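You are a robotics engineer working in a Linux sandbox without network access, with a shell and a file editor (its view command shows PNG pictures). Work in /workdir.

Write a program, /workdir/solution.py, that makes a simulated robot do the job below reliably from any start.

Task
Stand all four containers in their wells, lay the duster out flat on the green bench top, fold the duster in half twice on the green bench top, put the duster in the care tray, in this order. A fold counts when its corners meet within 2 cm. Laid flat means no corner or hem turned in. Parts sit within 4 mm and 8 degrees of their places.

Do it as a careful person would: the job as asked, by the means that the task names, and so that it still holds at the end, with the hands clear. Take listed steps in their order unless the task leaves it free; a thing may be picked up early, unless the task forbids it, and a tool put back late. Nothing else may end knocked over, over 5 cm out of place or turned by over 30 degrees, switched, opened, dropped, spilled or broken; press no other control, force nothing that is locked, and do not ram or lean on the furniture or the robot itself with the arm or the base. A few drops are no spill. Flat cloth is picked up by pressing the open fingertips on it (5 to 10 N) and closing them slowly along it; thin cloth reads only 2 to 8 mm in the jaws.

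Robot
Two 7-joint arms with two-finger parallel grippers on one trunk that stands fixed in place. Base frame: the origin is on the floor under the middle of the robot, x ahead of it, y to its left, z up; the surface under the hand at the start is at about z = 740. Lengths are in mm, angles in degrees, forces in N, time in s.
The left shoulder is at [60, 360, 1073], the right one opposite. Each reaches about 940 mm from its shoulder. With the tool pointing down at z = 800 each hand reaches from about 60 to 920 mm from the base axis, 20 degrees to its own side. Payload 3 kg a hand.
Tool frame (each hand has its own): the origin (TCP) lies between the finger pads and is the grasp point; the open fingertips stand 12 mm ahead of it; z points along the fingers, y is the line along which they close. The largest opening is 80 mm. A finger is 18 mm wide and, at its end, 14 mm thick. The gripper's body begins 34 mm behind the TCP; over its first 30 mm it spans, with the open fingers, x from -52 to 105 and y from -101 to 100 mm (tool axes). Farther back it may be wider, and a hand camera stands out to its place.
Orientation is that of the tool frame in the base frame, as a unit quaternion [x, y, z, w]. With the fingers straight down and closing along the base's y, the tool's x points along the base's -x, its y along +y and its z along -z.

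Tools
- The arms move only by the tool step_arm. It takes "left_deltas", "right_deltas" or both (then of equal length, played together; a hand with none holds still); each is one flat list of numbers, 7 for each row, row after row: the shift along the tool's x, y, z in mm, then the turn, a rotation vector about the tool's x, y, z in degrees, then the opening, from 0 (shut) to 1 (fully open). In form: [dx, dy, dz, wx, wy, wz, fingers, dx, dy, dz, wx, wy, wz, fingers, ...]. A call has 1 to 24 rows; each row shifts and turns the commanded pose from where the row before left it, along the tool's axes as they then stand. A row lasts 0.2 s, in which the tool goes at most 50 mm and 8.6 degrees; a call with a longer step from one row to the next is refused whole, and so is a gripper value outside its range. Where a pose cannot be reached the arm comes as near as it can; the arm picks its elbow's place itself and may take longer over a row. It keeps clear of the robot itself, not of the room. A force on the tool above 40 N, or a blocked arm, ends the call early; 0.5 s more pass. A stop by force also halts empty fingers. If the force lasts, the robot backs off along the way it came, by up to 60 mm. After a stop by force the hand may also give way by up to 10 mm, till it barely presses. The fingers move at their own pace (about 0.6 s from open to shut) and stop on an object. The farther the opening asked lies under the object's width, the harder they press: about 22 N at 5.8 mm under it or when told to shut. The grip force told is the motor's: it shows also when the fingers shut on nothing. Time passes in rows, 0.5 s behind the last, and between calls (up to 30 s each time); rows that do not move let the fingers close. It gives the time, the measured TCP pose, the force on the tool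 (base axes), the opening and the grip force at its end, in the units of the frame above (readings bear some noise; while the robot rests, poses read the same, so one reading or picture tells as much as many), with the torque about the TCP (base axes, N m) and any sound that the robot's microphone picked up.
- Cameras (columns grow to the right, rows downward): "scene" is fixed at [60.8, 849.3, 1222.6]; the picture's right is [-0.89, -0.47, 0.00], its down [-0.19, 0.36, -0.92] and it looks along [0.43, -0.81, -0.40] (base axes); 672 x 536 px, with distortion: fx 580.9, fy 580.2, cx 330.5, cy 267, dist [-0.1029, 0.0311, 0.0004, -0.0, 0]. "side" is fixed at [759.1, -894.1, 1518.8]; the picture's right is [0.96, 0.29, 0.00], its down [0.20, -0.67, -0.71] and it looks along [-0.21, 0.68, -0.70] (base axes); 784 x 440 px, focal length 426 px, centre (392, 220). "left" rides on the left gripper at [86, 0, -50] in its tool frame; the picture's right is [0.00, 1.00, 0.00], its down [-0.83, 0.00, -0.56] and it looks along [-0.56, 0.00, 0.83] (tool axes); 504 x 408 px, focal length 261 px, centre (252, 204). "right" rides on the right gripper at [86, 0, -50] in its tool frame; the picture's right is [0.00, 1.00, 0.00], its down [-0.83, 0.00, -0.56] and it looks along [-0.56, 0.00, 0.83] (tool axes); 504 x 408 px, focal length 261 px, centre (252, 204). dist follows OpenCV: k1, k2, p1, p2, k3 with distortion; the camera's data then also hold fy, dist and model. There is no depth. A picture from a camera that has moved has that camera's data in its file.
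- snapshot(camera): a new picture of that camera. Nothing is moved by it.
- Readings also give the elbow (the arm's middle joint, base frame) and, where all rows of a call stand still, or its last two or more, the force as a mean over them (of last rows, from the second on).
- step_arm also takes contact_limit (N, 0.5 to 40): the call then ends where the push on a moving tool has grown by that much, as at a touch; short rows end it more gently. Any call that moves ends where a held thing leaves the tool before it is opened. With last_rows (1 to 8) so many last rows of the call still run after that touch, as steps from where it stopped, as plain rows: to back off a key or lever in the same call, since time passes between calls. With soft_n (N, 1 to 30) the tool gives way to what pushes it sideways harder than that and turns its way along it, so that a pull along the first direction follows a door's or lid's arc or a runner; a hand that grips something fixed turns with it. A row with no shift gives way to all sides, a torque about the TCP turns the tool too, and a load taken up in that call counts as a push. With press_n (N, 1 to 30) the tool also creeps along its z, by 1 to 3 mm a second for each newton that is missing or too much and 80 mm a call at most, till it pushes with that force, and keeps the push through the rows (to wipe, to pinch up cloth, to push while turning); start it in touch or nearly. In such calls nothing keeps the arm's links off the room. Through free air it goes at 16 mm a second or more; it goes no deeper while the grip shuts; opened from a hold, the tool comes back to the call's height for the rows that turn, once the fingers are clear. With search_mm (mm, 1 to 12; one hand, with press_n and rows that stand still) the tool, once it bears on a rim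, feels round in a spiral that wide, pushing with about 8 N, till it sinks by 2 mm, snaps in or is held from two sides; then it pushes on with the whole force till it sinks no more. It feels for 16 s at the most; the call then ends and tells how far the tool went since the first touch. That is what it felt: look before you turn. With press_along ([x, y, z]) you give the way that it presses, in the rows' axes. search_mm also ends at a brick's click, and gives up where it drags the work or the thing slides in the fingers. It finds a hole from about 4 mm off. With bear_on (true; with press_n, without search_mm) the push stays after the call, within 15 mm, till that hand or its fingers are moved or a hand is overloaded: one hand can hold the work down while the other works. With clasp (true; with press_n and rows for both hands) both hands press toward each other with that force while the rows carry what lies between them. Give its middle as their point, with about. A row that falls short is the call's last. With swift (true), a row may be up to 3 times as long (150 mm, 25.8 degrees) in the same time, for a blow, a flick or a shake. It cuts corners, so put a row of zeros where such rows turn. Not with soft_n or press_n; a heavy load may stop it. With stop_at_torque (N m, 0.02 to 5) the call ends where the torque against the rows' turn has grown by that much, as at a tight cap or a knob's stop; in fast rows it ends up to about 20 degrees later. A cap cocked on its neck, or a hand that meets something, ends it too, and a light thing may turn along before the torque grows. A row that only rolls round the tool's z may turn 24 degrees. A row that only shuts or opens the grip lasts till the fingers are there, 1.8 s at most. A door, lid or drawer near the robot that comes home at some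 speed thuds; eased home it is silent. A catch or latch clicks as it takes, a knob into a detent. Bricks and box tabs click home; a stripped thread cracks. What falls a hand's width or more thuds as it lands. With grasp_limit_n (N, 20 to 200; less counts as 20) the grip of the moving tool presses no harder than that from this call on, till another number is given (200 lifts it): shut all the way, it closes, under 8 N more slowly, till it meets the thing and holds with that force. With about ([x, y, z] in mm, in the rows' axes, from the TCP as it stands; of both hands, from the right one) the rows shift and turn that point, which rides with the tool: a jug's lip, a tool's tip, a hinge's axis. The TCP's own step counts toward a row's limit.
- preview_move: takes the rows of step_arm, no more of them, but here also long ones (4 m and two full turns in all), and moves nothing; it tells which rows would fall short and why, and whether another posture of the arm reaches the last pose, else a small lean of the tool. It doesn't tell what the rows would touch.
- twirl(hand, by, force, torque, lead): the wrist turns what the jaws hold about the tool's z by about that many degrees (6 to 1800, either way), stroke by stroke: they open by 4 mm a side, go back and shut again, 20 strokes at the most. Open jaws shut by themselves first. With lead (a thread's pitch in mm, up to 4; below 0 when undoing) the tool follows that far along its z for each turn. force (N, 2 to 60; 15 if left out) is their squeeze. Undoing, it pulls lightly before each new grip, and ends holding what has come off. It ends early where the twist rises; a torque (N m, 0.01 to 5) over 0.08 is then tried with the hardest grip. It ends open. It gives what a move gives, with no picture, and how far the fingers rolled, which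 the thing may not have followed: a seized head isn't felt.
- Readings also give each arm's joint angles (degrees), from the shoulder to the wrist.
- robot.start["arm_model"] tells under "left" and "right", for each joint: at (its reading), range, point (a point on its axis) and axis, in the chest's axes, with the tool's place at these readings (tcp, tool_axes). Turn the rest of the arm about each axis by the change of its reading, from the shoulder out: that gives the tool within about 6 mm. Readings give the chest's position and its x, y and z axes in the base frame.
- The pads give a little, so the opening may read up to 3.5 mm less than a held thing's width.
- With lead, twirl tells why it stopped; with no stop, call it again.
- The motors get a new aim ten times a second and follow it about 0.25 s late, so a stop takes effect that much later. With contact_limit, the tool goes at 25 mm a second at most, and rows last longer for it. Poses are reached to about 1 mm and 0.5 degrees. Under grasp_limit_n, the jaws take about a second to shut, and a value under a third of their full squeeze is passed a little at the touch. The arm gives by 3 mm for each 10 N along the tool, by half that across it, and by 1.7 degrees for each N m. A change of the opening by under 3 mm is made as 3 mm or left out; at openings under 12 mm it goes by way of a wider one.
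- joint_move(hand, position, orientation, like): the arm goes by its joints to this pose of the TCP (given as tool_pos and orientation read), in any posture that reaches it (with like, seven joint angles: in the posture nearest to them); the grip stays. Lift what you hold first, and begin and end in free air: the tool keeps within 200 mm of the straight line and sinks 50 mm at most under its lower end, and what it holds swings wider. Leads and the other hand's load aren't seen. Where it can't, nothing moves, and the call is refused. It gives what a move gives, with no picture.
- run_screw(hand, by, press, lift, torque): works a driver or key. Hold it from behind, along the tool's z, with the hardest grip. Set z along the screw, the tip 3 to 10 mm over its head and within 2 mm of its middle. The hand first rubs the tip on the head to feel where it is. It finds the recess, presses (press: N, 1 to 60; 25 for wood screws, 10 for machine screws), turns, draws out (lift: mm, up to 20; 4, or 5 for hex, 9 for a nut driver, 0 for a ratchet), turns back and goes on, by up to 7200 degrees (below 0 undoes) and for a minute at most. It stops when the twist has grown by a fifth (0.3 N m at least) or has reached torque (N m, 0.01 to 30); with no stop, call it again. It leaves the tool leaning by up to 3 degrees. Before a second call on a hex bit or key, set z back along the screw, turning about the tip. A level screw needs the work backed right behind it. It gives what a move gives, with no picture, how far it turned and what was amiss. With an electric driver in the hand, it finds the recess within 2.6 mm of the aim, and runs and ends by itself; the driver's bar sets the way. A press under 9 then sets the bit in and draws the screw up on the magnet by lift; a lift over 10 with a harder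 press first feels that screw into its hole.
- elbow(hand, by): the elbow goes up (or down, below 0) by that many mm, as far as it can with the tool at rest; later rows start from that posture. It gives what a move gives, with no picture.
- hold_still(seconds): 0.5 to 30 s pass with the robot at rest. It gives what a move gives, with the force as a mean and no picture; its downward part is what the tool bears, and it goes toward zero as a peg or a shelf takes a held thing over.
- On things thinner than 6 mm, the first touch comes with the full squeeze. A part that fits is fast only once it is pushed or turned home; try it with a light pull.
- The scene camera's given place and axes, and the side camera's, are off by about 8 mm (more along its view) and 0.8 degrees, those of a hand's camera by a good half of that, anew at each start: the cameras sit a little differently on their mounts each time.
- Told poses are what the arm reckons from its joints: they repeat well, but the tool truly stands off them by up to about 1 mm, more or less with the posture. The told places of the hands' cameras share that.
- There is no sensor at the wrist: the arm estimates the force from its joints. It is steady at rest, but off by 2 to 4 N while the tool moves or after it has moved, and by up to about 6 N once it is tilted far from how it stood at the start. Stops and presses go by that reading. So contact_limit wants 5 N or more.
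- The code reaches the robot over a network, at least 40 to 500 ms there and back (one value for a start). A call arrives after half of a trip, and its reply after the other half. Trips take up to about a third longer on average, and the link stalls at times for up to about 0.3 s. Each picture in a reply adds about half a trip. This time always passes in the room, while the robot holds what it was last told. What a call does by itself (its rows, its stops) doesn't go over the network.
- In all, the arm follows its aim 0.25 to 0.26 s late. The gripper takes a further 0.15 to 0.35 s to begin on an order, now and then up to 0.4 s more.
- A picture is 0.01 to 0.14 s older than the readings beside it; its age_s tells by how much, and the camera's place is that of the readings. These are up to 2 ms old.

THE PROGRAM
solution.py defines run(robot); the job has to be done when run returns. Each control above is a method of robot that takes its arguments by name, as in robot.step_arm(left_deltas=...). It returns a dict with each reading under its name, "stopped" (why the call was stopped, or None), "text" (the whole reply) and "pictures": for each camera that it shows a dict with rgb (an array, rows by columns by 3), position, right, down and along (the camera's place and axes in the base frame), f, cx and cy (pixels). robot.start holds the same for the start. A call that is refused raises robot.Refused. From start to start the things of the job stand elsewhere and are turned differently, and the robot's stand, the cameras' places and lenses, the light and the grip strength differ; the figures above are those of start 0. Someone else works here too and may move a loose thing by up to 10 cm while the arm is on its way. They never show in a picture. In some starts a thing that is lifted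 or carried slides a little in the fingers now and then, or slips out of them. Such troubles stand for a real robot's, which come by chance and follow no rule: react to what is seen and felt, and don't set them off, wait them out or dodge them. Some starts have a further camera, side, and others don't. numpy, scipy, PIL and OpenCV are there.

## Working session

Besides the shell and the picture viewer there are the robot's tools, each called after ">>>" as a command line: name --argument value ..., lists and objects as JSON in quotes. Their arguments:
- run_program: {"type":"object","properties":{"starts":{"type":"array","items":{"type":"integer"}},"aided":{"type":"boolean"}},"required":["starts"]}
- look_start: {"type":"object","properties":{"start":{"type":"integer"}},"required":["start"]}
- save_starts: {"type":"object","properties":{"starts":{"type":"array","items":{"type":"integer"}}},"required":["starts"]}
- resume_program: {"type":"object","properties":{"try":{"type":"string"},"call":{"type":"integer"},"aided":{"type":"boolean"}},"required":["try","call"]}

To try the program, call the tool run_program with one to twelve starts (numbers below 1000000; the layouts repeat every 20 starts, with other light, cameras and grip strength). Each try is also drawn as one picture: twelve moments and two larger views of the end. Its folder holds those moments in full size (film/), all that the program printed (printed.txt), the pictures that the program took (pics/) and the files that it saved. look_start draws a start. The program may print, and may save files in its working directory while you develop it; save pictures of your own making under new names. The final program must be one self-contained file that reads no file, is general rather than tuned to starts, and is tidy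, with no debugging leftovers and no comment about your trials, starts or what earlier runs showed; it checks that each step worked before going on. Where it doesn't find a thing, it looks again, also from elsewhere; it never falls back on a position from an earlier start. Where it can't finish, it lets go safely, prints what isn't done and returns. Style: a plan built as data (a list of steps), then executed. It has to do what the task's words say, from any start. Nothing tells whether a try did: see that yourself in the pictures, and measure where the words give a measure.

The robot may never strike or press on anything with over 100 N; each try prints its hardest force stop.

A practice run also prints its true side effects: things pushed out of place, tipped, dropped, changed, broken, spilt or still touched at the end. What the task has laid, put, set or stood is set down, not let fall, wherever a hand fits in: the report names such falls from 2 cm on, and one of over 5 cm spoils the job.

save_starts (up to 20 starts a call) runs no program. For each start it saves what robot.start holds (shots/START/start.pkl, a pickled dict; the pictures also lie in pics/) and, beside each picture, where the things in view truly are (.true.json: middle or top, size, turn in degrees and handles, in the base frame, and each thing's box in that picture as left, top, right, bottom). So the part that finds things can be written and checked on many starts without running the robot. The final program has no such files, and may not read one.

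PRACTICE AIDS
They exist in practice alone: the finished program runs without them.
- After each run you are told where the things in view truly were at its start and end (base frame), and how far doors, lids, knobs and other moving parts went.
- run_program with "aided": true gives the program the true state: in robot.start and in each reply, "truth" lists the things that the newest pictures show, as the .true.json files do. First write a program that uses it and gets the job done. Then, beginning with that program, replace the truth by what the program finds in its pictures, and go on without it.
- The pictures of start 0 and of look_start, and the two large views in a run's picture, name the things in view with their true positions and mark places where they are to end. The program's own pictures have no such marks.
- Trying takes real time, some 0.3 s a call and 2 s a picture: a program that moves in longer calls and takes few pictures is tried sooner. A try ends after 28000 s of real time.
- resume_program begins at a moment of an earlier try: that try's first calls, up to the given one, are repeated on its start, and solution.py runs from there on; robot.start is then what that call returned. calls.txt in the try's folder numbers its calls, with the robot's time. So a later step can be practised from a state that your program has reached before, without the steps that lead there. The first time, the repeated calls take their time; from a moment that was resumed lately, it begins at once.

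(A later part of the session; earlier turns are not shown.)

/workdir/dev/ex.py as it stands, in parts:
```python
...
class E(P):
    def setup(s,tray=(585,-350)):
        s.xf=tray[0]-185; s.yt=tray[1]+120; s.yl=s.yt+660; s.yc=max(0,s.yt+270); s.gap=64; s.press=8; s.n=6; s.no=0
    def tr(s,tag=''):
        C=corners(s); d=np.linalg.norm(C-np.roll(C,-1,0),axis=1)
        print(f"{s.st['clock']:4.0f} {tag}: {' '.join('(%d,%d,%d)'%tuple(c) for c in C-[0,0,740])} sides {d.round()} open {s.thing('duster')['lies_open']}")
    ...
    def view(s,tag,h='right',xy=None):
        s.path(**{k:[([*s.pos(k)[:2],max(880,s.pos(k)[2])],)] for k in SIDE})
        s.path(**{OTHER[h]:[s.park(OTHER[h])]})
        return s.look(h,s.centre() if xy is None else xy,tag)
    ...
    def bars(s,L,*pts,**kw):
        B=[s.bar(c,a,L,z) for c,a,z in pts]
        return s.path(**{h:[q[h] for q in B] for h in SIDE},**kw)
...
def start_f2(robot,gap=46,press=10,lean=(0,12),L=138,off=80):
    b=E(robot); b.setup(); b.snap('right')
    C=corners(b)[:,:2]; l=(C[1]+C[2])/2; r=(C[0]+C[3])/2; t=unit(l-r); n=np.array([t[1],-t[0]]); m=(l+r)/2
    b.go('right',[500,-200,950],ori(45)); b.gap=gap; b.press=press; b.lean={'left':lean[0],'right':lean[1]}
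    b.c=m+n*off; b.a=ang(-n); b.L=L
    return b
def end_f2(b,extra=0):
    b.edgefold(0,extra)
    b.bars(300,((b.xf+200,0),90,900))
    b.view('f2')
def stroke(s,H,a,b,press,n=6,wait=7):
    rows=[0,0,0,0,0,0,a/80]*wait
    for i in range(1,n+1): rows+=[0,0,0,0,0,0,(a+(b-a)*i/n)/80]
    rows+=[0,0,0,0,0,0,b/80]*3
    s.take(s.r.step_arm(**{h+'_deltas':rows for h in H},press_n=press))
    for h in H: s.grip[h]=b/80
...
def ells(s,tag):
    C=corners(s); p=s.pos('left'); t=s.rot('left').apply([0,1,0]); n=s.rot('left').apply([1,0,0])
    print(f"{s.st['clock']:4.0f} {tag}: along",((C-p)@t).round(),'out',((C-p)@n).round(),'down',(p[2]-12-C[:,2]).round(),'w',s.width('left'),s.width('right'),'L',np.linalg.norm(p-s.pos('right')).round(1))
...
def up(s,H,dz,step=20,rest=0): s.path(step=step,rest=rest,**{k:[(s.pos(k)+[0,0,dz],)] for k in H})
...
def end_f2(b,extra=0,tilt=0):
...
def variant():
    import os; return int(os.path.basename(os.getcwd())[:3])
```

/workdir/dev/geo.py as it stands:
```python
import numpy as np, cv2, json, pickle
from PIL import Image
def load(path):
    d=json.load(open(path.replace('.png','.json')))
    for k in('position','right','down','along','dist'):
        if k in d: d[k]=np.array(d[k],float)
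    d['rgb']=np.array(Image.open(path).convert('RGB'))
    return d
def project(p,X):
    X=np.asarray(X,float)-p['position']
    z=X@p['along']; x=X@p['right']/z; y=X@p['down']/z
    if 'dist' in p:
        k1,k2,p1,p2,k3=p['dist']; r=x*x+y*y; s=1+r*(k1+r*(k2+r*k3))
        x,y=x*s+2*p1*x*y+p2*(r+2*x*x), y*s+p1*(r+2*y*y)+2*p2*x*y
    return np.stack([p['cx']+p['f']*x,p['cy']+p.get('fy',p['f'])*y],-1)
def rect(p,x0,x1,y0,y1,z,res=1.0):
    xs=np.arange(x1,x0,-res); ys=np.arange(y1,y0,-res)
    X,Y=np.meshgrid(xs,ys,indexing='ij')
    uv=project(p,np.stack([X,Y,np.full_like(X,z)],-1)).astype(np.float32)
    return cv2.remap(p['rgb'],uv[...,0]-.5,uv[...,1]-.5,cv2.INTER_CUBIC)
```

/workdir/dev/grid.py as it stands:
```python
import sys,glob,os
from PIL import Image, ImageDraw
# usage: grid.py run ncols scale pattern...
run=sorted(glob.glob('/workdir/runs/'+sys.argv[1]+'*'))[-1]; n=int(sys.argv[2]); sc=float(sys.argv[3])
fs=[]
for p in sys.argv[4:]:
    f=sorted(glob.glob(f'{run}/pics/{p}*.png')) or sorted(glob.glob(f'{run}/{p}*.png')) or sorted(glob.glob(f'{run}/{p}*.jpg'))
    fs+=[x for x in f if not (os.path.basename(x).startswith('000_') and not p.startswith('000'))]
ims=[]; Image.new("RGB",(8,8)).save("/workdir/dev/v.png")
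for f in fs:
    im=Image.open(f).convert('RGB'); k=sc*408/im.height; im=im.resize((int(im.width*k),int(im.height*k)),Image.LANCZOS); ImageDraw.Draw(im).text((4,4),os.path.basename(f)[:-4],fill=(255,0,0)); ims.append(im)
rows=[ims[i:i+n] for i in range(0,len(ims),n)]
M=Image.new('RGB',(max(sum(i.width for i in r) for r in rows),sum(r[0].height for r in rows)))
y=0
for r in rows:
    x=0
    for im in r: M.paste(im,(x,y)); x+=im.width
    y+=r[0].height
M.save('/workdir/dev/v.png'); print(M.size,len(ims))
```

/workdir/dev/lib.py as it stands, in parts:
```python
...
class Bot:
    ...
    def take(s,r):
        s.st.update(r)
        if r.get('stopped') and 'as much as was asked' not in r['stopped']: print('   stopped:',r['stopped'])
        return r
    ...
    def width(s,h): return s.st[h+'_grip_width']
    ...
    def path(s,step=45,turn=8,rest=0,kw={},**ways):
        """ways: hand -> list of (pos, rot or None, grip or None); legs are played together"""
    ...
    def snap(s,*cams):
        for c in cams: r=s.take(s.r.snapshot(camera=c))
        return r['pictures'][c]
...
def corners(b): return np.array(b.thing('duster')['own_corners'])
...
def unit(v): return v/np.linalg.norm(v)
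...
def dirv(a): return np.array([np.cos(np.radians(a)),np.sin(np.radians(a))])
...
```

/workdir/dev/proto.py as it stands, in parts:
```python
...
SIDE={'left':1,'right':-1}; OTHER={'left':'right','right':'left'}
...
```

>>> resume_program --try "025_start4" --call 116 --aided true

```text
start 4: the program ran to its end; ended at 356 s after 25 calls; force stops 0; side effects: none; picture: runs/039_start4/film.png
truly, at the start (base frame, mm): light oil bottle middle [764.0, 28.0, 790.0], turned -125.0 degrees; metal polish pot middle [679.0, 311.0, 766.0], turned -30.0 degrees; grease tub middle [585.0, 169.0, 770.0], turned 25.0 degrees; wax stick middle [575.0, 347.0, 771.0], turned -132.0 degrees; duster middle [690.0, -43.0, 760.0], its own corners [[676.0, -68.0, 741.0], [673.0, 66.0, 742.0], [662.0, -48.0, 817.0], [657.0, -173.0, 741.0]], 23% lying open; green bench top top [660.0, -35.0, 740.0], turned 90.0 degrees; care tray top [554.0, -350.0, 748.0], turned 90.0 degrees; care tray middle [585.0, -350.0, 754.0], turned -90.0 degrees
truly, at the end (base frame, mm): light oil bottle middle [430.0, 403.0, 790.0], turned -126.0 degrees; metal polish pot middle [597.0, 406.0, 766.0], turned -30.0 degrees; grease tub middle [523.0, 404.0, 770.0], turned 26.0 degrees; wax stick middle [481.0, 405.0, 771.0], turned -134.0 degrees; duster middle [545.0, 11.0, 745.0], its own corners [[469.0, 85.0, 743.0], [459.0, 69.0, 741.0], [480.0, 86.0, 741.0], [469.0, 85.0, 748.0]], 27% lying open; green bench top top [660.0, -35.0, 740.0], turned 90.0 degrees; care tray top [554.0, -350.0, 748.0], turned 90.0 degrees; light switch rocker middle [933.0, 250.0, 1193.0], turned to 7.0 degrees (shut -7.0, open 7.0)
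truly, parts that move: light switch rocker turns from -7 (shut) to 7 (open) degrees: 7 at the start, 7 to 7 on the way, 7 at the end
 314 s1: along [-143.  143.  142. -145.] out [17. 18. 18. 17.] down [ 3.  3. -2. -1.] w 19.6 18.4 L 134.3
   stopped: stopped in row 16 (left hand): the held thing left the tool; the commanded pose is now the measured one
 323 s2: along [-116.  128.  119. -118.] out [19. 16. 20. 18.] down [ 4.  3.  2. -0.] w 12.4 15.2 L 133.0
 332 shut: along [-118.  126.  118. -118.] out [17. 14. 19. 18.] down [10.  9.  6.  6.] w 5.2 3.2 L 133.5
 337 hang: along [ -7.  -6.  17. -24.] out [41. 30. 37. 34.] down [124. 135. 118. 117.] w 4.8 3.2 L 134.4
 342 laid: along [-119. -128. -108. -117.] out [20.  4. 20. 19.] down [10. 12. 12.  4.] w 5.6 3.2 L 135.2
 356 f2: (469,85,3) (459,69,1) (480,86,1) (469,85,8) sides [19. 27. 13.  5.] open 0.27
SPREAD 27.0
```

>>> resume_program --try "025_start4" --call 116 --aided true

```text
start 4: the program ran to its end; ended at 351 s after 23 calls; force stops 0; side effects: none; picture: runs/040_start4/film.png
truly, at the start (base frame, mm): light oil bottle middle [764.0, 28.0, 790.0], turned -125.0 degrees; metal polish pot middle [679.0, 311.0, 766.0], turned -30.0 degrees; grease tub middle [585.0, 169.0, 770.0], turned 25.0 degrees; wax stick middle [575.0, 347.0, 771.0], turned -132.0 degrees; duster middle [690.0, -43.0, 760.0], its own corners [[676.0, -68.0, 741.0], [673.0, 66.0, 742.0], [662.0, -48.0, 817.0], [657.0, -173.0, 741.0]], 23% lying open; green bench top top [660.0, -35.0, 740.0], turned 90.0 degrees; care tray top [554.0, -350.0, 748.0], turned 90.0 degrees; care tray middle [585.0, -350.0, 754.0], turned -90.0 degrees
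truly, at the end (base frame, mm): light oil bottle middle [430.0, 403.0, 790.0], turned -126.0 degrees; metal polish pot middle [597.0, 406.0, 766.0], turned -30.0 degrees; grease tub middle [523.0, 404.0, 770.0], turned 26.0 degrees; wax stick middle [481.0, 405.0, 771.0], turned -134.0 degrees; duster middle [545.0, 9.0, 745.0], its own corners [[470.0, 86.0, 741.0], [458.0, 65.0, 741.0], [478.0, 82.0, 741.0], [470.0, 86.0, 747.0]], 27% lying open; green bench top top [660.0, -35.0, 740.0], turned 90.0 degrees; care tray top [554.0, -350.0, 748.0], turned 90.0 degrees; light switch rocker middle [933.0, 250.0, 1193.0], turned to 7.0 degrees (shut -7.0, open 7.0)
truly, parts that move: light switch rocker turns from -7 (shut) to 7 (open) degrees: 7 at the start, 7 to 7 on the way, 7 at the end
 314 s1: along [-139.  142.  139. -141.] out [18. 18. 19. 17.] down [ 3.  2. -2. -1.] w 13.6 13.6 L 134.1
 325 s2: along [-114.  123.  115. -115.] out [15. 13. 16. 13.] down [ 3.  2.  1. -1.] w 4.4 3.2 L 133.0
 332 hang: along [-14.   0.  28. -29.] out [35. 17. 28. 30.] down [120. 135. 116. 114.] w 4.4 3.2 L 134.8
 337 laid: along [-116. -128. -108. -114.] out [21. -1. 17. 20.] down [10. 11. 11.  5.] w 4.8 3.2 L 136.0
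 351 f2: (470,86,1) (458,65,1) (478,82,1) (470,86,7) sides [24. 26. 11.  6.] open 0.27
SPREAD 26.0
```

```bash
cd /workdir; python - <<'E'
from PIL import Image
import glob
M=Image.new('RGB',(1900,680))
for j,r in enumerate(['039','040']):
    for i,f in enumerate(sorted(glob.glob(f'runs/{r}_start4/pics/1[678]*_left.png'))[:5]):
        M.paste(Image.open(f).crop((62,68,442,408)),(i*380,j*340))
M.save('dev/v.png')
E
```

```text
(no output)
```

View /workdir/dev/v.png

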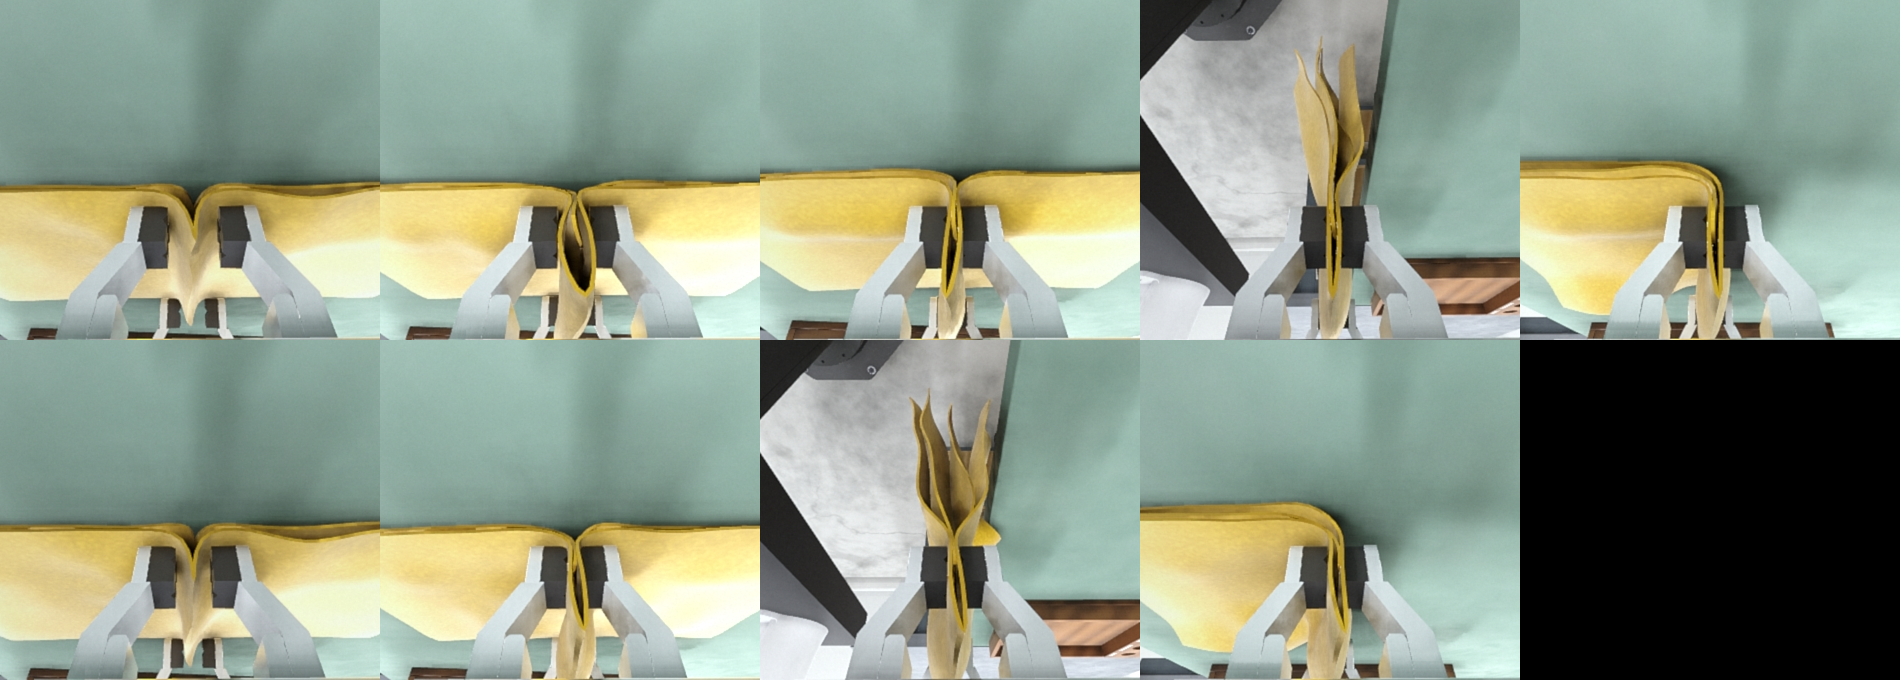

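```bash
cd /workdir; cat >> dev/ex.py <<'E'
E.roll={'left':0,'right':0}
def bar(s,c,a,L,z):
    ln=s.lean if isinstance(s.lean,dict) else {h:s.lean for h in SIDE}
    return {h:([*(np.array(c)+SIDE[h]*dirv(a)*L/2),z],ori(a-180*(h=='left'),ln[h],s.roll[h])) for h in SIDE}
E.bar=bar
E
cat > solution.py <<'E'
import sys; sys.path.insert(0,'/workdir/dev')
from ex import *
def run(robot):
    g1,t1,g2,t2,press,ll,off,roll,c=[(48,14,72,0,12,10,80,2,0),(64,0,0,0,11,12,81,1.7,3)][variant()-41]
    b=start_f2(robot,lean=(ll,15),L=138,off=off); h='left'; H=list(SIDE); b.roll={'left':roll,'right':0}; b.c=b.c-c*dirv(b.a-90)
    b.grip={k:g1/80 for k in H}
    b.bars(300,(b.c,b.a,880)); b.bars(b.L,(b.c,b.a,800),(b.c,b.a,759),step=30,rest=1)
    b.stroke(H,g1,t1,press,n=4 if g2 else 8); b.snap(h); b.ells('s1'); print(b.rot(h).inv().apply(b.st['left_ft_torque'])[0].round(2))
    if g2:
        b.up(H,10); b.grip={k:g2/80 for k in H}; b.bars(b.L,(b.c,b.a,761),rest=2)
        b.stroke(H,g2,t2,press,n=8); b.snap(h); b.ells('s2')
    b.up(H,7,rest=1)
    end_f2(b,2)
E
```

```text
(no output)
```

>>> resume_program --try "025_start4" --call 116 --aided true

```text
start 4: the program ran to its end; ended at 355 s after 23 calls; force stops 0; side effects: none; picture: runs/041_start4/film.png
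truly, at the start (base frame, mm): light oil bottle middle [764.0, 28.0, 790.0], turned -125.0 degrees; metal polish pot middle [679.0, 311.0, 766.0], turned -30.0 degrees; grease tub middle [585.0, 169.0, 770.0], turned 25.0 degrees; wax stick middle [575.0, 347.0, 771.0], turned -132.0 degrees; duster middle [690.0, -43.0, 760.0], its own corners [[676.0, -68.0, 741.0], [673.0, 66.0, 742.0], [662.0, -48.0, 817.0], [657.0, -173.0, 741.0]], 23% lying open; green bench top top [660.0, -35.0, 740.0], turned 90.0 degrees; care tray top [554.0, -350.0, 748.0], turned 90.0 degrees; care tray middle [585.0, -350.0, 754.0], turned -90.0 degrees
truly, at the end (base frame, mm): light oil bottle middle [430.0, 403.0, 790.0], turned -126.0 degrees; metal polish pot middle [597.0, 406.0, 766.0], turned -30.0 degrees; grease tub middle [523.0, 404.0, 770.0], turned 26.0 degrees; wax stick middle [481.0, 405.0, 771.0], turned -134.0 degrees; duster middle [533.0, 2.0, 745.0], its own corners [[433.0, 51.0, 743.0], [436.0, 50.0, 741.0], [469.0, 82.0, 741.0], [469.0, 80.0, 747.0]], 29% lying open; green bench top top [660.0, -35.0, 740.0], turned 90.0 degrees; care tray top [554.0, -350.0, 748.0], turned 90.0 degrees
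truly, parts that move: light switch rocker turns from -7 (shut) to 7 (open) degrees: 7 at the start, 7 to 7 on the way, 7 at the end
 314 s1: along [-160.  142.  139. -145.] out [-3. 16. 16. 10.] down [ 3.  2. -3.  0.] w 14.0 13.6 L 134.7
-0.14
 325 s2: along [-142.  120.  116. -109.] out [-9. 13. 14.  8.] down [4. 3. 0. 1.] w 3.2 3.2 L 132.9
 332 hang: along [  3.  13.  23. -23.] out [13. 12. 34. 32.] down [154. 150. 120. 110.] w 3.2 3.2 L 136.0
 337 laid: along [-149. -146. -113. -112.] out [-14. -13.  18.  15.] down [6. 8. 8. 1.] w 2.8 3.6 L 135.6
 354 f2: (433,51,3) (436,50,1) (469,82,1) (469,80,7) sides [ 4. 46.  6. 46.] open 0.29
SPREAD 48.0
```

>>> resume_program --try "025_start4" --call 116 --aided true

```text
start 4: the program ran to its end; ended at 345 s after 19 calls; force stops 0; side effects: none; picture: runs/042_start4/film.png
truly, at the start (base frame, mm): light oil bottle middle [764.0, 28.0, 790.0], turned -125.0 degrees; metal polish pot middle [679.0, 311.0, 766.0], turned -30.0 degrees; grease tub middle [585.0, 169.0, 770.0], turned 25.0 degrees; wax stick middle [575.0, 347.0, 771.0], turned -132.0 degrees; duster middle [690.0, -43.0, 760.0], its own corners [[676.0, -68.0, 741.0], [673.0, 66.0, 742.0], [662.0, -48.0, 817.0], [657.0, -173.0, 741.0]], 23% lying open; green bench top top [660.0, -35.0, 740.0], turned 90.0 degrees; care tray top [554.0, -350.0, 748.0], turned 90.0 degrees; care tray middle [585.0, -350.0, 754.0], turned -90.0 degrees
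truly, at the end (base frame, mm): light oil bottle middle [430.0, 403.0, 790.0], turned -126.0 degrees; metal polish pot middle [597.0, 406.0, 766.0], turned -30.0 degrees; grease tub middle [523.0, 404.0, 770.0], turned 26.0 degrees; wax stick middle [481.0, 405.0, 771.0], turned -134.0 degrees; duster middle [513.0, -9.0, 746.0], its own corners [[400.0, 4.0, 741.0], [403.0, -2.0, 741.0], [456.0, 82.0, 741.0], [450.0, 79.0, 744.0]], 31% lying open; green bench top top [660.0, -35.0, 740.0], turned 90.0 degrees; care tray top [554.0, -350.0, 748.0], turned 90.0 degrees
truly, parts that move: light switch rocker turns from -7 (shut) to 7 (open) degrees: 7 at the start, 7 to 7 on the way, 7 at the end
 318 s1: along [-155.  134.  132. -139.] out [-2. 22. 23.  8.] down [ 4.  2.  0. -0.] w 2.4 7.2 L 132.6
-0.04
 325 hang: along [ -9.   7.  23. -23.] out [-22. -29.  37.  40.] down [188. 188. 140. 132.] w 2.4 2.8 L 135.0
 330 laid: along [-180. -176. -130. -135.] out [-66. -72.  15.  10.] down [10. 10. 10.  7.] w 2.4 3.2 L 135.5
 344 f2: (400,4,1) (403,-2,1) (456,82,1) (450,79,4) sides [ 7. 99.  7. 90.] open 0.31
SPREAD 99.0
```

```bash
cd /workdir; cat >> dev/ex.py <<'E'
def pair(s,x,z,th,L=136,y=0,lean=8):
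    return {h:([x,y+SIDE[h]*L/2,z],Rot.from_euler('y',-th,degrees=True)*ori(-SIDE[h]*90,lean)) for h in SIDE}
def pairs(s,*pts,L=136,y=0,lean=8,**kw):
    B=[s.pair(*p[:3],L,y,lean) for p in pts]
    return s.path(**{h:[(*q[h],p[3] if len(p)>3 else None) for q,p in zip(B,pts)] for h in SIDE},**kw)
def turn2(s,c0,a0,c1,a1,du=130,dv=50,n=None,press=5):
    """hands on the strip's diagonal; a = direction of the strip's long axis"""
    def P(c,a,z):
        t=dirv(a); w=dirv(a+90); d=t*du+w*dv
        return {h:([*(np.array(c)+SIDE[h]*d),z],ori(a-180*(h=='left'))) for h in SIDE}
    s.grip={h:.8 for h in SIDE}
    s.path(step=35,rest=1,**{h:[P(c0,a0,z)[h] for z in(850,759)] for h in SIDE})
    n=n or 20; B=[P(c0,a0,759)]*4+[P(np.array(c0)+(np.array(c1)-c0)*k/n,a0+(a1-a0)*k/n,759) for k in range(1,n+1)]
    rows={h:s.rows(h,[(np.array(q[h][0]),q[h][1],.8) for q in B]) for h in SIDE}
    s.take(s.r.step_arm(**{h+'_deltas':[float(v) for r in rows[h] for v in r] for h in SIDE},press_n=press))
    s.snap('left'); s.tr('turned'); s.up(SIDE,90,30)
E.pair=pair; E.pairs=pairs; E.turn2=turn2
E
cat > solution.py <<'E'
import sys; sys.path.insert(0,'/workdir/dev')
from ex import *
def run(robot):
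    b=start_f2(robot); C=corners(b)[:,:2]
    t=unit(C[1]+C[2]-C[0]-C[3]); c=C.mean(0)+79*np.array([t[1],-t[0]])
    b.path(left=[([600,250,950],ori(-150))],right=[([450,-150,950],ori(15))])
    b.turn2(c,ang(t),(b.xf+158-16,0),0,du=110,dv=52,n=6)
    b.pairs((450,900,0),L=320); b.pairs((400,850,0,1)); b.snap('left'); b.tr('ready')
    for x in(380,330,280,230):
        for th in(0,15,30,45):
            q=b.pair(x,745,th); rows={h+'_deltas':[float(v) for v in b.rows(h,[(np.array(q[h][0]),q[h][1],1)])[0]] for h in SIDE}
            r=robot.preview_move(**rows); print(x,th,r['text'][:100].replace('\n',' '))
E
```

```text
(no output)
```

>>> resume_program --try "025_start4" --call 116 --aided true

```text
start 4: the program ran to its end; ended at 327 s after 26 calls; force stops 0; side effects: none; picture: runs/043_start4/film.png
truly, at the start (base frame, mm): light oil bottle middle [764.0, 28.0, 790.0], turned -125.0 degrees; metal polish pot middle [679.0, 311.0, 766.0], turned -30.0 degrees; grease tub middle [585.0, 169.0, 770.0], turned 25.0 degrees; wax stick middle [575.0, 347.0, 771.0], turned -132.0 degrees; duster middle [690.0, -43.0, 760.0], its own corners [[676.0, -68.0, 741.0], [673.0, 66.0, 742.0], [662.0, -48.0, 817.0], [657.0, -173.0, 741.0]], 23% lying open; green bench top top [660.0, -35.0, 740.0], turned 90.0 degrees; care tray top [554.0, -350.0, 748.0], turned 90.0 degrees; care tray middle [585.0, -350.0, 754.0], turned -90.0 degrees
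truly, at the end (base frame, mm): light oil bottle middle [430.0, 403.0, 790.0], turned -126.0 degrees; metal polish pot middle [597.0, 406.0, 766.0], turned -30.0 degrees; grease tub middle [523.0, 404.0, 770.0], turned 26.0 degrees; wax stick middle [481.0, 405.0, 771.0], turned -134.0 degrees; duster middle [542.0, 6.0, 741.0], its own corners [[385.0, 75.0, 741.0], [701.0, 80.0, 741.0], [699.0, 82.0, 746.0], [383.0, 76.0, 744.0]], 53% lying open; green bench top top [660.0, -35.0, 740.0], turned 90.0 degrees; care tray top [554.0, -350.0, 748.0], turned 90.0 degrees; care tray middle [585.0, -350.0, 754.0], turned -90.0 degrees
truly, parts that move: light switch rocker turns from -7 (shut) to 7 (open) degrees: 7 at the start, 7 to 7 on the way, 7 at the end
 311 turned: (385,75,1) (701,79,1) (699,81,6) (383,76,4) sides [316.   6. 316.   4.] open 0.52
 320 ready: (385,75,1) (701,80,1) (699,82,6) (383,76,4) sides [316.   6. 316.   4.] open 0.53
380 0 every row is in reach
380 15 every row is in reach
380 30 every row is in reach
380 45 every row is in reach
330 0 every row is in reach
330 15 every row is in reach
330 30 every row is in reach
330 45 every row is in reach
280 0 every row is in reach
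280 15 every row is in reach
280 30 every row is in reach
280 45 left hand would fall short: row 1 (row 1: the arm would meet the robot's body; short by 13.0 mm and 
230 0 every row is in reach
230 15 every row is in reach
230 30 left hand would fall short: row 1 (row 1: the arm would meet the robot's body; short by 23.0 mm and 
230 45 left hand would fall short: row 1 (row 1: the arm would meet the robot's body; short by 45.0 mm and
```

```bash
cd /workdir; grep -n -v preview runs/043_start4/calls.txt | tail -4; cat >> dev/ex.py <<'E'
def tcp_for(P,th,w):
    t=np.radians(th); z=np.array([np.sin(t),-np.cos(t)]); u=np.array([np.cos(t),np.sin(t)])
    return np.array(P)-12*z+w/2*u
def scoop(s,th=30,w=64,L=136,y=0,snap=True):
    xf=s.xf; g=w/80
    def at(P,ww=w,gg=None): return (*tcp_for(P,th,ww),th,g if gg is None else gg)
    s.pairs(at((xf-45,790)),at((xf-45,722)),L=L,y=y,step=30,rest=1)
    s.pairs(at((xf-5,722)),L=L,y=y,step=10,rest=1)
    if snap: s.snap('left'); s.tr('under')
    s.pairs(at((xf-3,744)),at((xf+4,746)),L=L,y=y,step=5,rest=1)
    if snap: s.snap('left'); s.tr('raised')
    ws=[w,w]+list(np.linspace(w,3,9)[1:]); gs=list(np.linspace(w,0,9)[1:]/80)+[0,0]
    s.pairs(*[at((xf+4,746),a,b) for a,b in zip(ws,gs)],L=L,y=y,rest=1)
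    if snap: s.snap('left'); s.tr('shut')
    print('w',s.width('left'),s.width('right'))
E.scoop=scoop
E
cat > solution.py <<'E'
import sys; sys.path.insert(0,'/workdir/dev')
from ex import *
def run(robot):
    b=E(robot); b.setup(); xf=b.xf; y=-3
    b.scoop(y=y,L=134)
    x0=xf-15; tag=0
    for pts in ([(x0+25,810,20),(x0+70,850,10)],[(x0+150,860,0),(x0+220,830,-10)],[(x0+280,790,-20),(x0+312,768,-20)]):
        b.pairs(*pts,y=y,L=134,step=20,rest=1); b.snap('left'); b.tr('carry')
    b.pairs((x0+312,768,-20,.4),y=y,L=134,rest=2); b.snap('left'); b.tr('open')
    b.pairs((x0+335,790,-20),(x0+335,850,0),y=y,L=134,step=20); b.pairs((550,900,0),L=320)
    b.view('f2')
E
```

```text
123:123 314.2 s step_arm
124:124 318.3 s step_arm
125:125 320.2 s step_arm
126:126 320.6 s snapshot
```

>>> resume_program --try "043_start4" --call 126 --aided true

```text
start 4: the program ran to its end; ended at 355 s after 21 calls; force stops 2, the hardest at 44 N; side effects: none; picture: runs/044_start4/film.png
truly, at the start (base frame, mm): light oil bottle middle [764.0, 28.0, 790.0], turned -125.0 degrees; metal polish pot middle [679.0, 311.0, 766.0], turned -30.0 degrees; grease tub middle [585.0, 169.0, 770.0], turned 25.0 degrees; wax stick middle [575.0, 347.0, 771.0], turned -132.0 degrees; duster middle [690.0, -43.0, 760.0], its own corners [[676.0, -68.0, 741.0], [673.0, 66.0, 742.0], [662.0, -48.0, 817.0], [657.0, -173.0, 741.0]], 23% lying open; green bench top top [660.0, -35.0, 740.0], turned 90.0 degrees; care tray top [554.0, -350.0, 748.0], turned 90.0 degrees; care tray middle [585.0, -350.0, 754.0], turned -90.0 degrees
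truly, at the end (base frame, mm): light oil bottle middle [430.0, 403.0, 790.0], turned -126.0 degrees; metal polish pot middle [597.0, 406.0, 766.0], turned -30.0 degrees; grease tub middle [523.0, 404.0, 770.0], turned 26.0 degrees; wax stick middle [481.0, 405.0, 771.0], turned -134.0 degrees; duster middle [631.0, 16.0, 745.0], its own corners [[704.0, 66.0, 748.0], [731.0, 73.0, 741.0], [729.0, 75.0, 748.0], [711.0, 66.0, 745.0]], 28% lying open; green bench top top [660.0, -35.0, 740.0], turned 90.0 degrees; care tray top [554.0, -350.0, 748.0], turned 90.0 degrees; light switch rocker middle [933.0, 250.0, 1193.0], turned to 7.0 degrees (shut -7.0, open 7.0)
truly, parts that move: light switch rocker turns from -7 (shut) to 7 (open) degrees: 7 at the start, 7 to 7 on the way, 7 at the end
 326 under: (385,75,1) (701,80,1) (699,82,6) (383,76,4) sides [316.   6. 316.   4.] open 0.53
   stopped: stopped in row 8 (right hand): the force on the tool passed its limit at 40 N (the readings are from after the stop); the commanded pose is now the measured one
 329 raised: (385,75,6) (701,80,1) (699,82,6) (384,77,9) sides [316.   6. 315.   4.] open 0.52
   stopped: stopped in row 2 (right hand): the force on the tool passed its limit at 44 N (the readings are from after the stop); the commanded pose is now the measured one
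 331 shut: (386,75,8) (701,80,1) (699,82,6) (385,77,11) sides [315.   6. 314.   4.] open 0.52
w 50.0 55.6
 334 carry: (465,66,104) (705,78,1) (702,80,6) (464,66,110) sides [261.   6. 260.   6.] open 0.43
 338 carry: (603,66,78) (707,77,1) (705,79,6) (604,65,84) sides [130.   6. 128.   6.] open 0.3
 341 carry: (693,65,18) (731,73,2) (728,75,10) (695,65,23) sides [42.  9. 37.  5.] open 0.28
 343 open: (703,65,14) (731,73,1) (729,75,2) (708,65,15) sides [32.  3. 27.  5.] open 0.28
 354 f2: (704,66,8) (731,73,1) (729,75,8) (711,66,5) sides [29.  8. 20.  8.] open 0.28
```

```bash
cd /workdir; ls runs/044*/pics | grep png | tr '\n' ' '; python dev/grid.py 044 4 .9 1 2 d01
```

```text
169_left.png 172_left.png 174_left.png 177_left.png 179_left.png 181_left.png 183_left.png 185_left.png 192_right.png (1812, 1101) 10
```

View /workdir/dev/v.png

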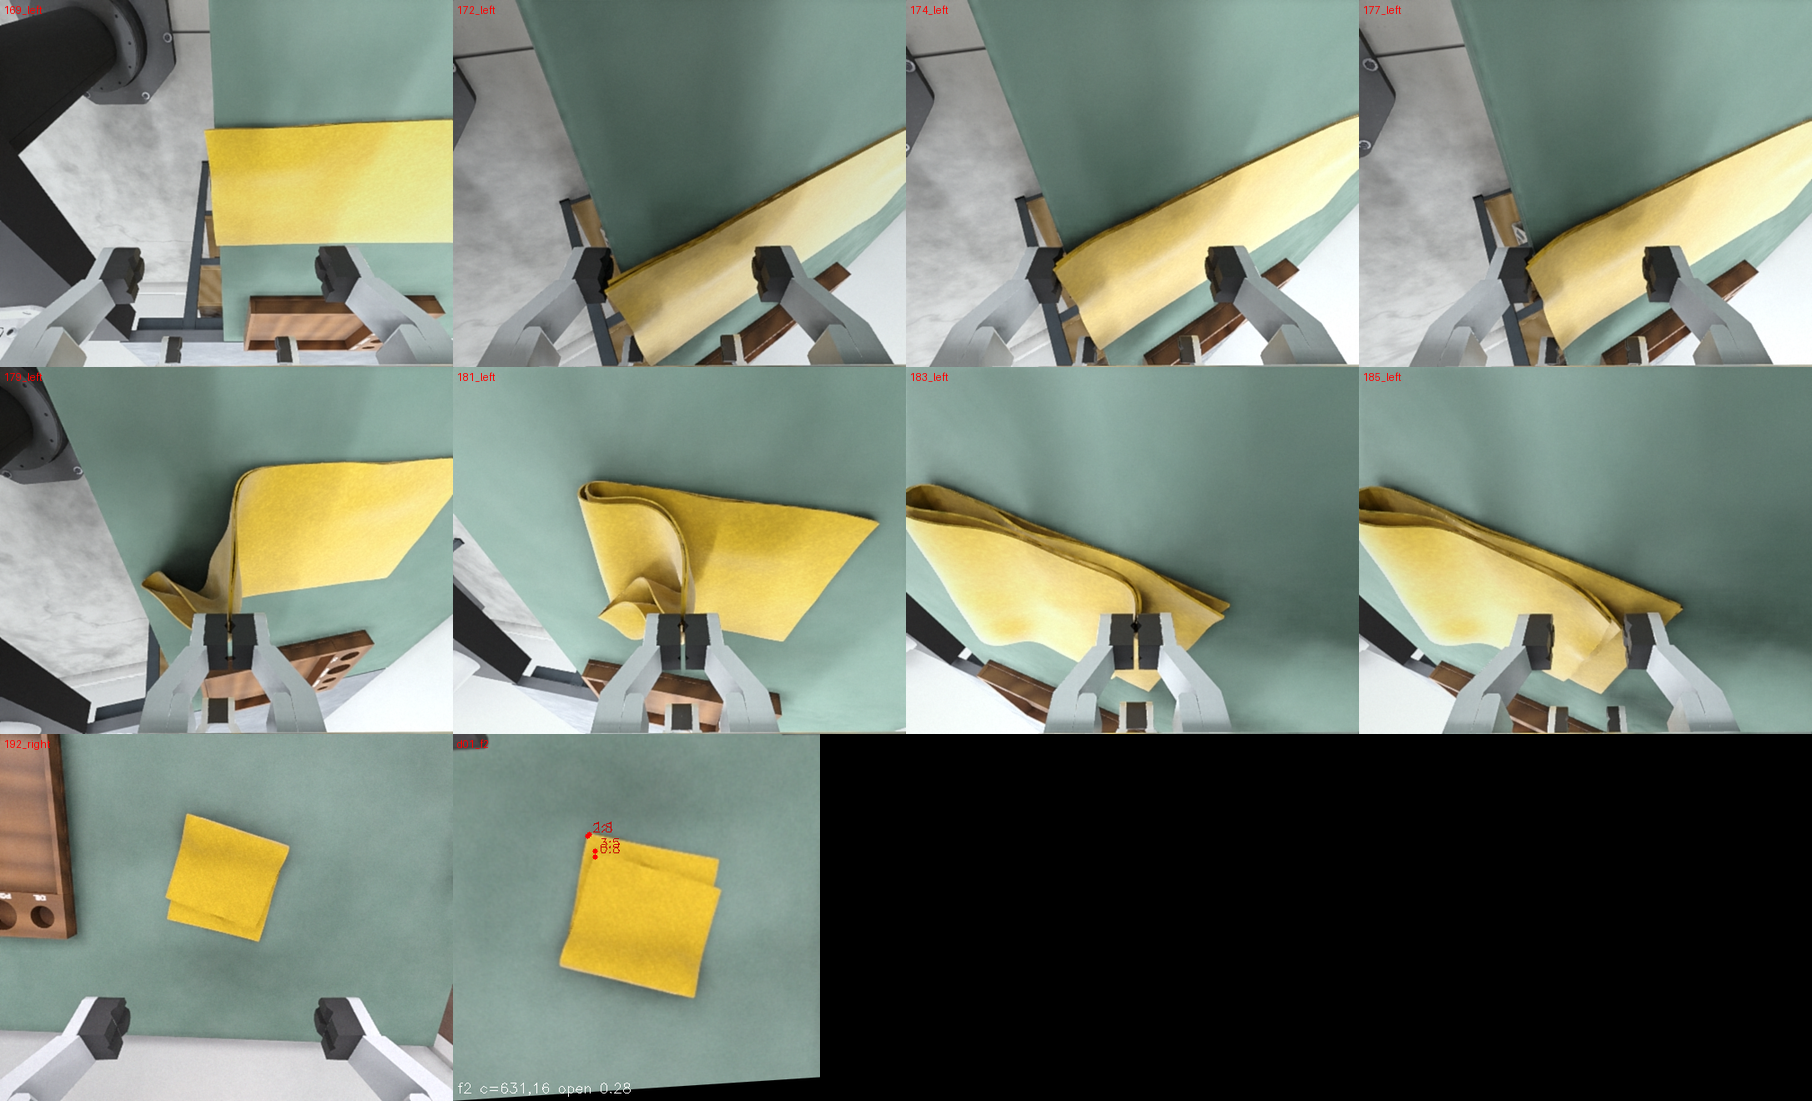

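```bash
cd /workdir; python - <<'E'
import sys; sys.path.insert(0,'dev')
from geo import *
import json
for f in ['044_start4/pics/169_left','044_start4/pics/192_right','031_start4/pics/158_right','031_start4/pics/188_right']:
    try: p=load('runs/'+f+'.png')
    except Exception as e: print(e); continue
    for y in(-120,150):
        xs=np.arange(370,420,1.); uv=project(p,np.stack([xs,np.full_like(xs,y),np.full_like(xs,740)],-1)).astype(np.float32)
        c=cv2.remap(p['rgb'],uv[None,:,0]-.5,uv[None,:,1]-.5,cv2.INTER_LINEAR)[0].astype(int); g=c[:,1]-c[:,0]
        print(f,y,xs[np.argmax(np.convolve(np.diff(g),[1,2,1],'same'))]+.5)
p=load('runs/044_start4/pics/169_left.png'); print(p['position'])
print([ (t['name'],t.get('size'),t.get('centre'),t.get('top')) for t in json.load(open('shots/4/pics/'+[x for x in __import__('os').listdir('shots/4/pics') if 'scene.true' in x][0])) if 'bench' in t['name']])
Image.fromarray(np.hstack([rect(p,360,460,-110,110,740,.25)])).save('dev/v.png')
E
cat runs/044_start4/calls.txt | head -20
```

```text
044_start4/pics/169_left -120 394.5
044_start4/pics/169_left 150 392.5
044_start4/pics/192_right -120 370.5
044_start4/pics/192_right 150 416.5
031_start4/pics/158_right -120 390.5
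031_start4/pics/158_right 150 391.5
031_start4/pics/188_right -120 390.5
031_start4/pics/188_right 150 391.5
[401.7 161.6 888.1]
1 3.2 s step_arm
2 5.0 s step_arm
3 6.7 s step_arm
4 12.0 s step_arm
5 13.4 s step_arm
6 14.8 s step_arm
7 16.5 s step_arm
8 18.5 s step_arm
9 20.5 s step_arm
10 23.9 s step_arm
11 25.3 s step_arm
12 26.8 s step_arm
13 28.4 s step_arm
14 30.3 s step_arm
15 32.3 s step_arm
16 34.0 s step_arm
17 35.8 s step_arm
18 37.4 s step_arm
19 39.7 s step_arm
20 41.6 s step_armTraceback (most recent call last):
  File "<stdin>", line 12, in <module>
TypeError: string indices must be integers, not 'str'
```

View /workdir/dev/v.png

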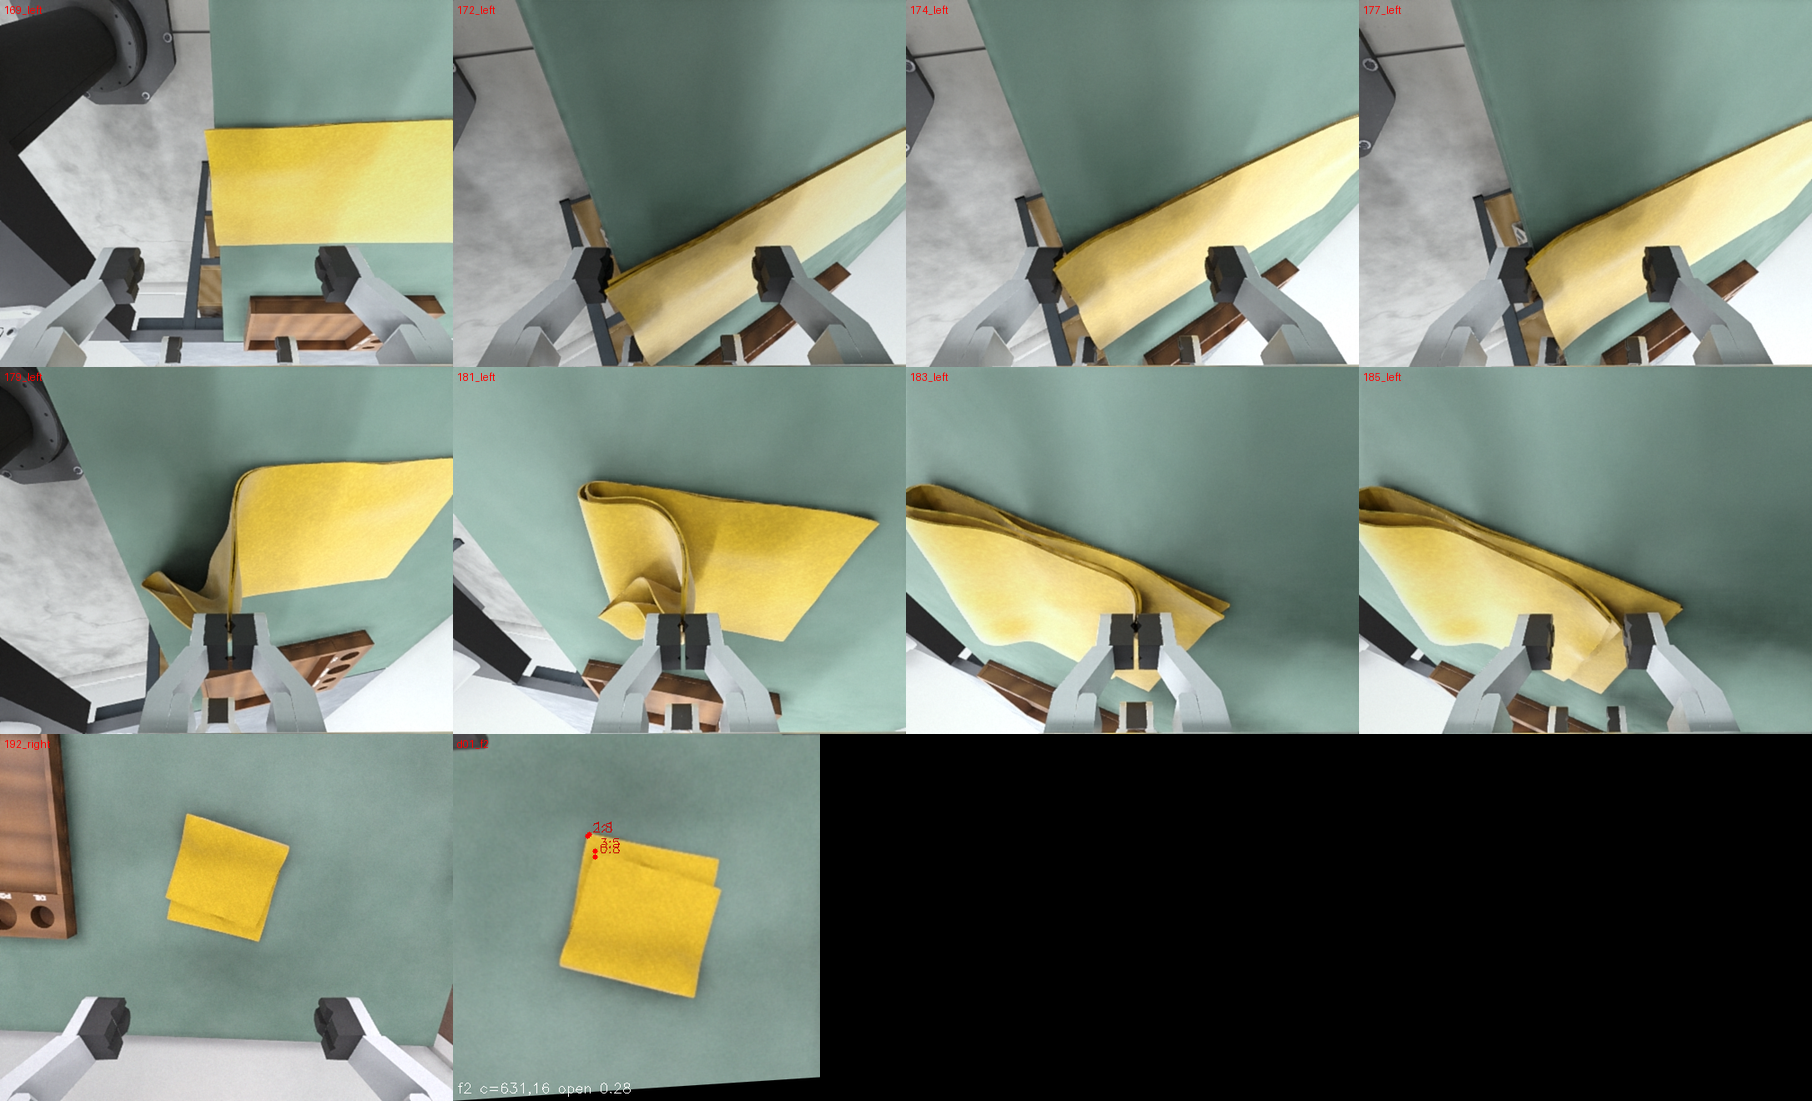

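```bash
cd /workdir; cat > solution.py <<'E'
import sys; sys.path.insert(0,'/workdir/dev')
from ex import *
def run(robot):
    b=start_f2(robot); C=corners(b)[:,:2]; xf=b.xf=390
    t=unit(C[1]+C[2]-C[0]-C[3]); c=C.mean(0)+79*np.array([t[1],-t[0]])
    b.path(left=[([600,250,950],ori(-150))],right=[([450,-150,950],ori(15))])
    b.turn2(c,ang(t),(b.xf+158-19,3),-1,du=110,dv=52,n=6)
    b.pairs((450,900,0),L=320); b.pairs((400,850,0,1)); b.snap('left'); b.tr('ready'); y=0
    b.scoop(y=y,L=134)
    x0=xf-19; tag=0
    for pts in ([(x0+30,810,20),(x0+70,850,10)],[(x0+150,860,0),(x0+220,850,0)],[(x0+280,815,-10)],[(x0+308,785,-20)]):
        b.pairs(*pts,y=y,L=134,step=20,rest=1); b.snap('left'); b.tr('carry'); print(b.width('left'),b.width('right'))
    b.pairs((x0+318,768,-20),y=y,L=134,rest=1); b.snap('left'); b.tr('down')
    b.pairs((x0+318,768,-20,.4),y=y,L=134,rest=2); b.snap('left'); b.tr('open')
    b.pairs((x0+340,790,-20),(x0+340,850,0),y=y,L=134,step=20); b.pairs((550,900,0),L=320)
    b.view('f2')
E
```

```text
(no output)
```

>>> resume_program --try "025_start4" --call 116 --aided true

```text
start 4: the program ran to its end; ended at 360 s after 35 calls; force stops 0; side effects: none; picture: runs/045_start4/film.png
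truly, at the start (base frame, mm): light oil bottle middle [764.0, 28.0, 790.0], turned -125.0 degrees; metal polish pot middle [679.0, 311.0, 766.0], turned -30.0 degrees; grease tub middle [585.0, 169.0, 770.0], turned 25.0 degrees; wax stick middle [575.0, 347.0, 771.0], turned -132.0 degrees; duster middle [690.0, -43.0, 760.0], its own corners [[676.0, -68.0, 741.0], [673.0, 66.0, 742.0], [662.0, -48.0, 817.0], [657.0, -173.0, 741.0]], 23% lying open; green bench top top [660.0, -35.0, 740.0], turned 90.0 degrees; care tray top [554.0, -350.0, 748.0], turned 90.0 degrees; care tray middle [585.0, -350.0, 754.0], turned -90.0 degrees
truly, at the end (base frame, mm): light oil bottle middle [430.0, 403.0, 790.0], turned -126.0 degrees; metal polish pot middle [597.0, 406.0, 766.0], turned -30.0 degrees; grease tub middle [523.0, 404.0, 770.0], turned 26.0 degrees; wax stick middle [481.0, 405.0, 771.0], turned -134.0 degrees; duster middle [629.0, 11.0, 745.0], its own corners [[720.0, 83.0, 743.0], [681.0, 78.0, 741.0], [680.0, 80.0, 742.0], [734.0, 82.0, 741.0]], 31% lying open; green bench top top [660.0, -35.0, 740.0], turned 90.0 degrees; care tray top [554.0, -350.0, 748.0], turned 90.0 degrees; light switch rocker middle [933.0, 250.0, 1193.0], turned to 7.0 degrees (shut -7.0, open 7.0)
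truly, parts that move: light switch rocker turns from -7 (shut) to 7 (open) degrees: 7 at the start, 7 to 7 on the way, 7 at the end
 311 turned: (374,85,1) (690,79,1) (688,81,6) (372,86,4) sides [316.   6. 316.   4.] open 0.52
 318 ready: (374,85,-2) (690,79,1) (688,81,6) (372,86,2) sides [316.   6. 316.   5.] open 0.52
 324 under: (377,84,-3) (690,79,1) (688,81,6) (374,84,1) sides [313.   6. 314.   5.] open 0.5
 327 raised: (387,81,22) (690,79,1) (688,81,6) (389,80,31) sides [304.   6. 300.   9.] open 0.49
 332 shut: (386,75,33) (680,75,1) (678,77,6) (384,71,46) sides [296.   6. 297.  14.] open 0.49
w 2.8 2.0
 335 carry: (437,75,114) (674,77,1) (672,79,6) (440,71,127) sides [263.   6. 262.  14.] open 0.41
2.8 2.0
 338 carry: (591,75,121) (674,77,1) (672,79,7) (594,72,133) sides [146.   7. 148.  13.] open 0.27
2.8 2.0
 341 carry: (653,74,86) (674,77,1) (673,79,7) (657,71,97) sides [88.  6. 92. 12.] open 0.23
2.8 2.0
 343 carry: (683,75,56) (675,77,1) (674,78,6) (689,71,66) sides [56.  5. 62. 12.] open 0.24
2.8 2.0
 345 down: (694,74,43) (681,78,0) (681,80,1) (700,70,53) sides [45.  2. 56. 12.] open 0.25
 347 open: (704,78,40) (681,78,1) (680,80,2) (717,74,39) sides [45.  2. 53. 14.] open 0.29
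 359 f2: (720,83,3) (681,78,1) (680,80,2) (734,82,1) sides [39.  2. 54. 14.] open 0.31
```

```bash
cd /workdir; python dev/grid.py 045 4 .8 17 18 19 2 d01
```

```text
(1612, 978) 11
```

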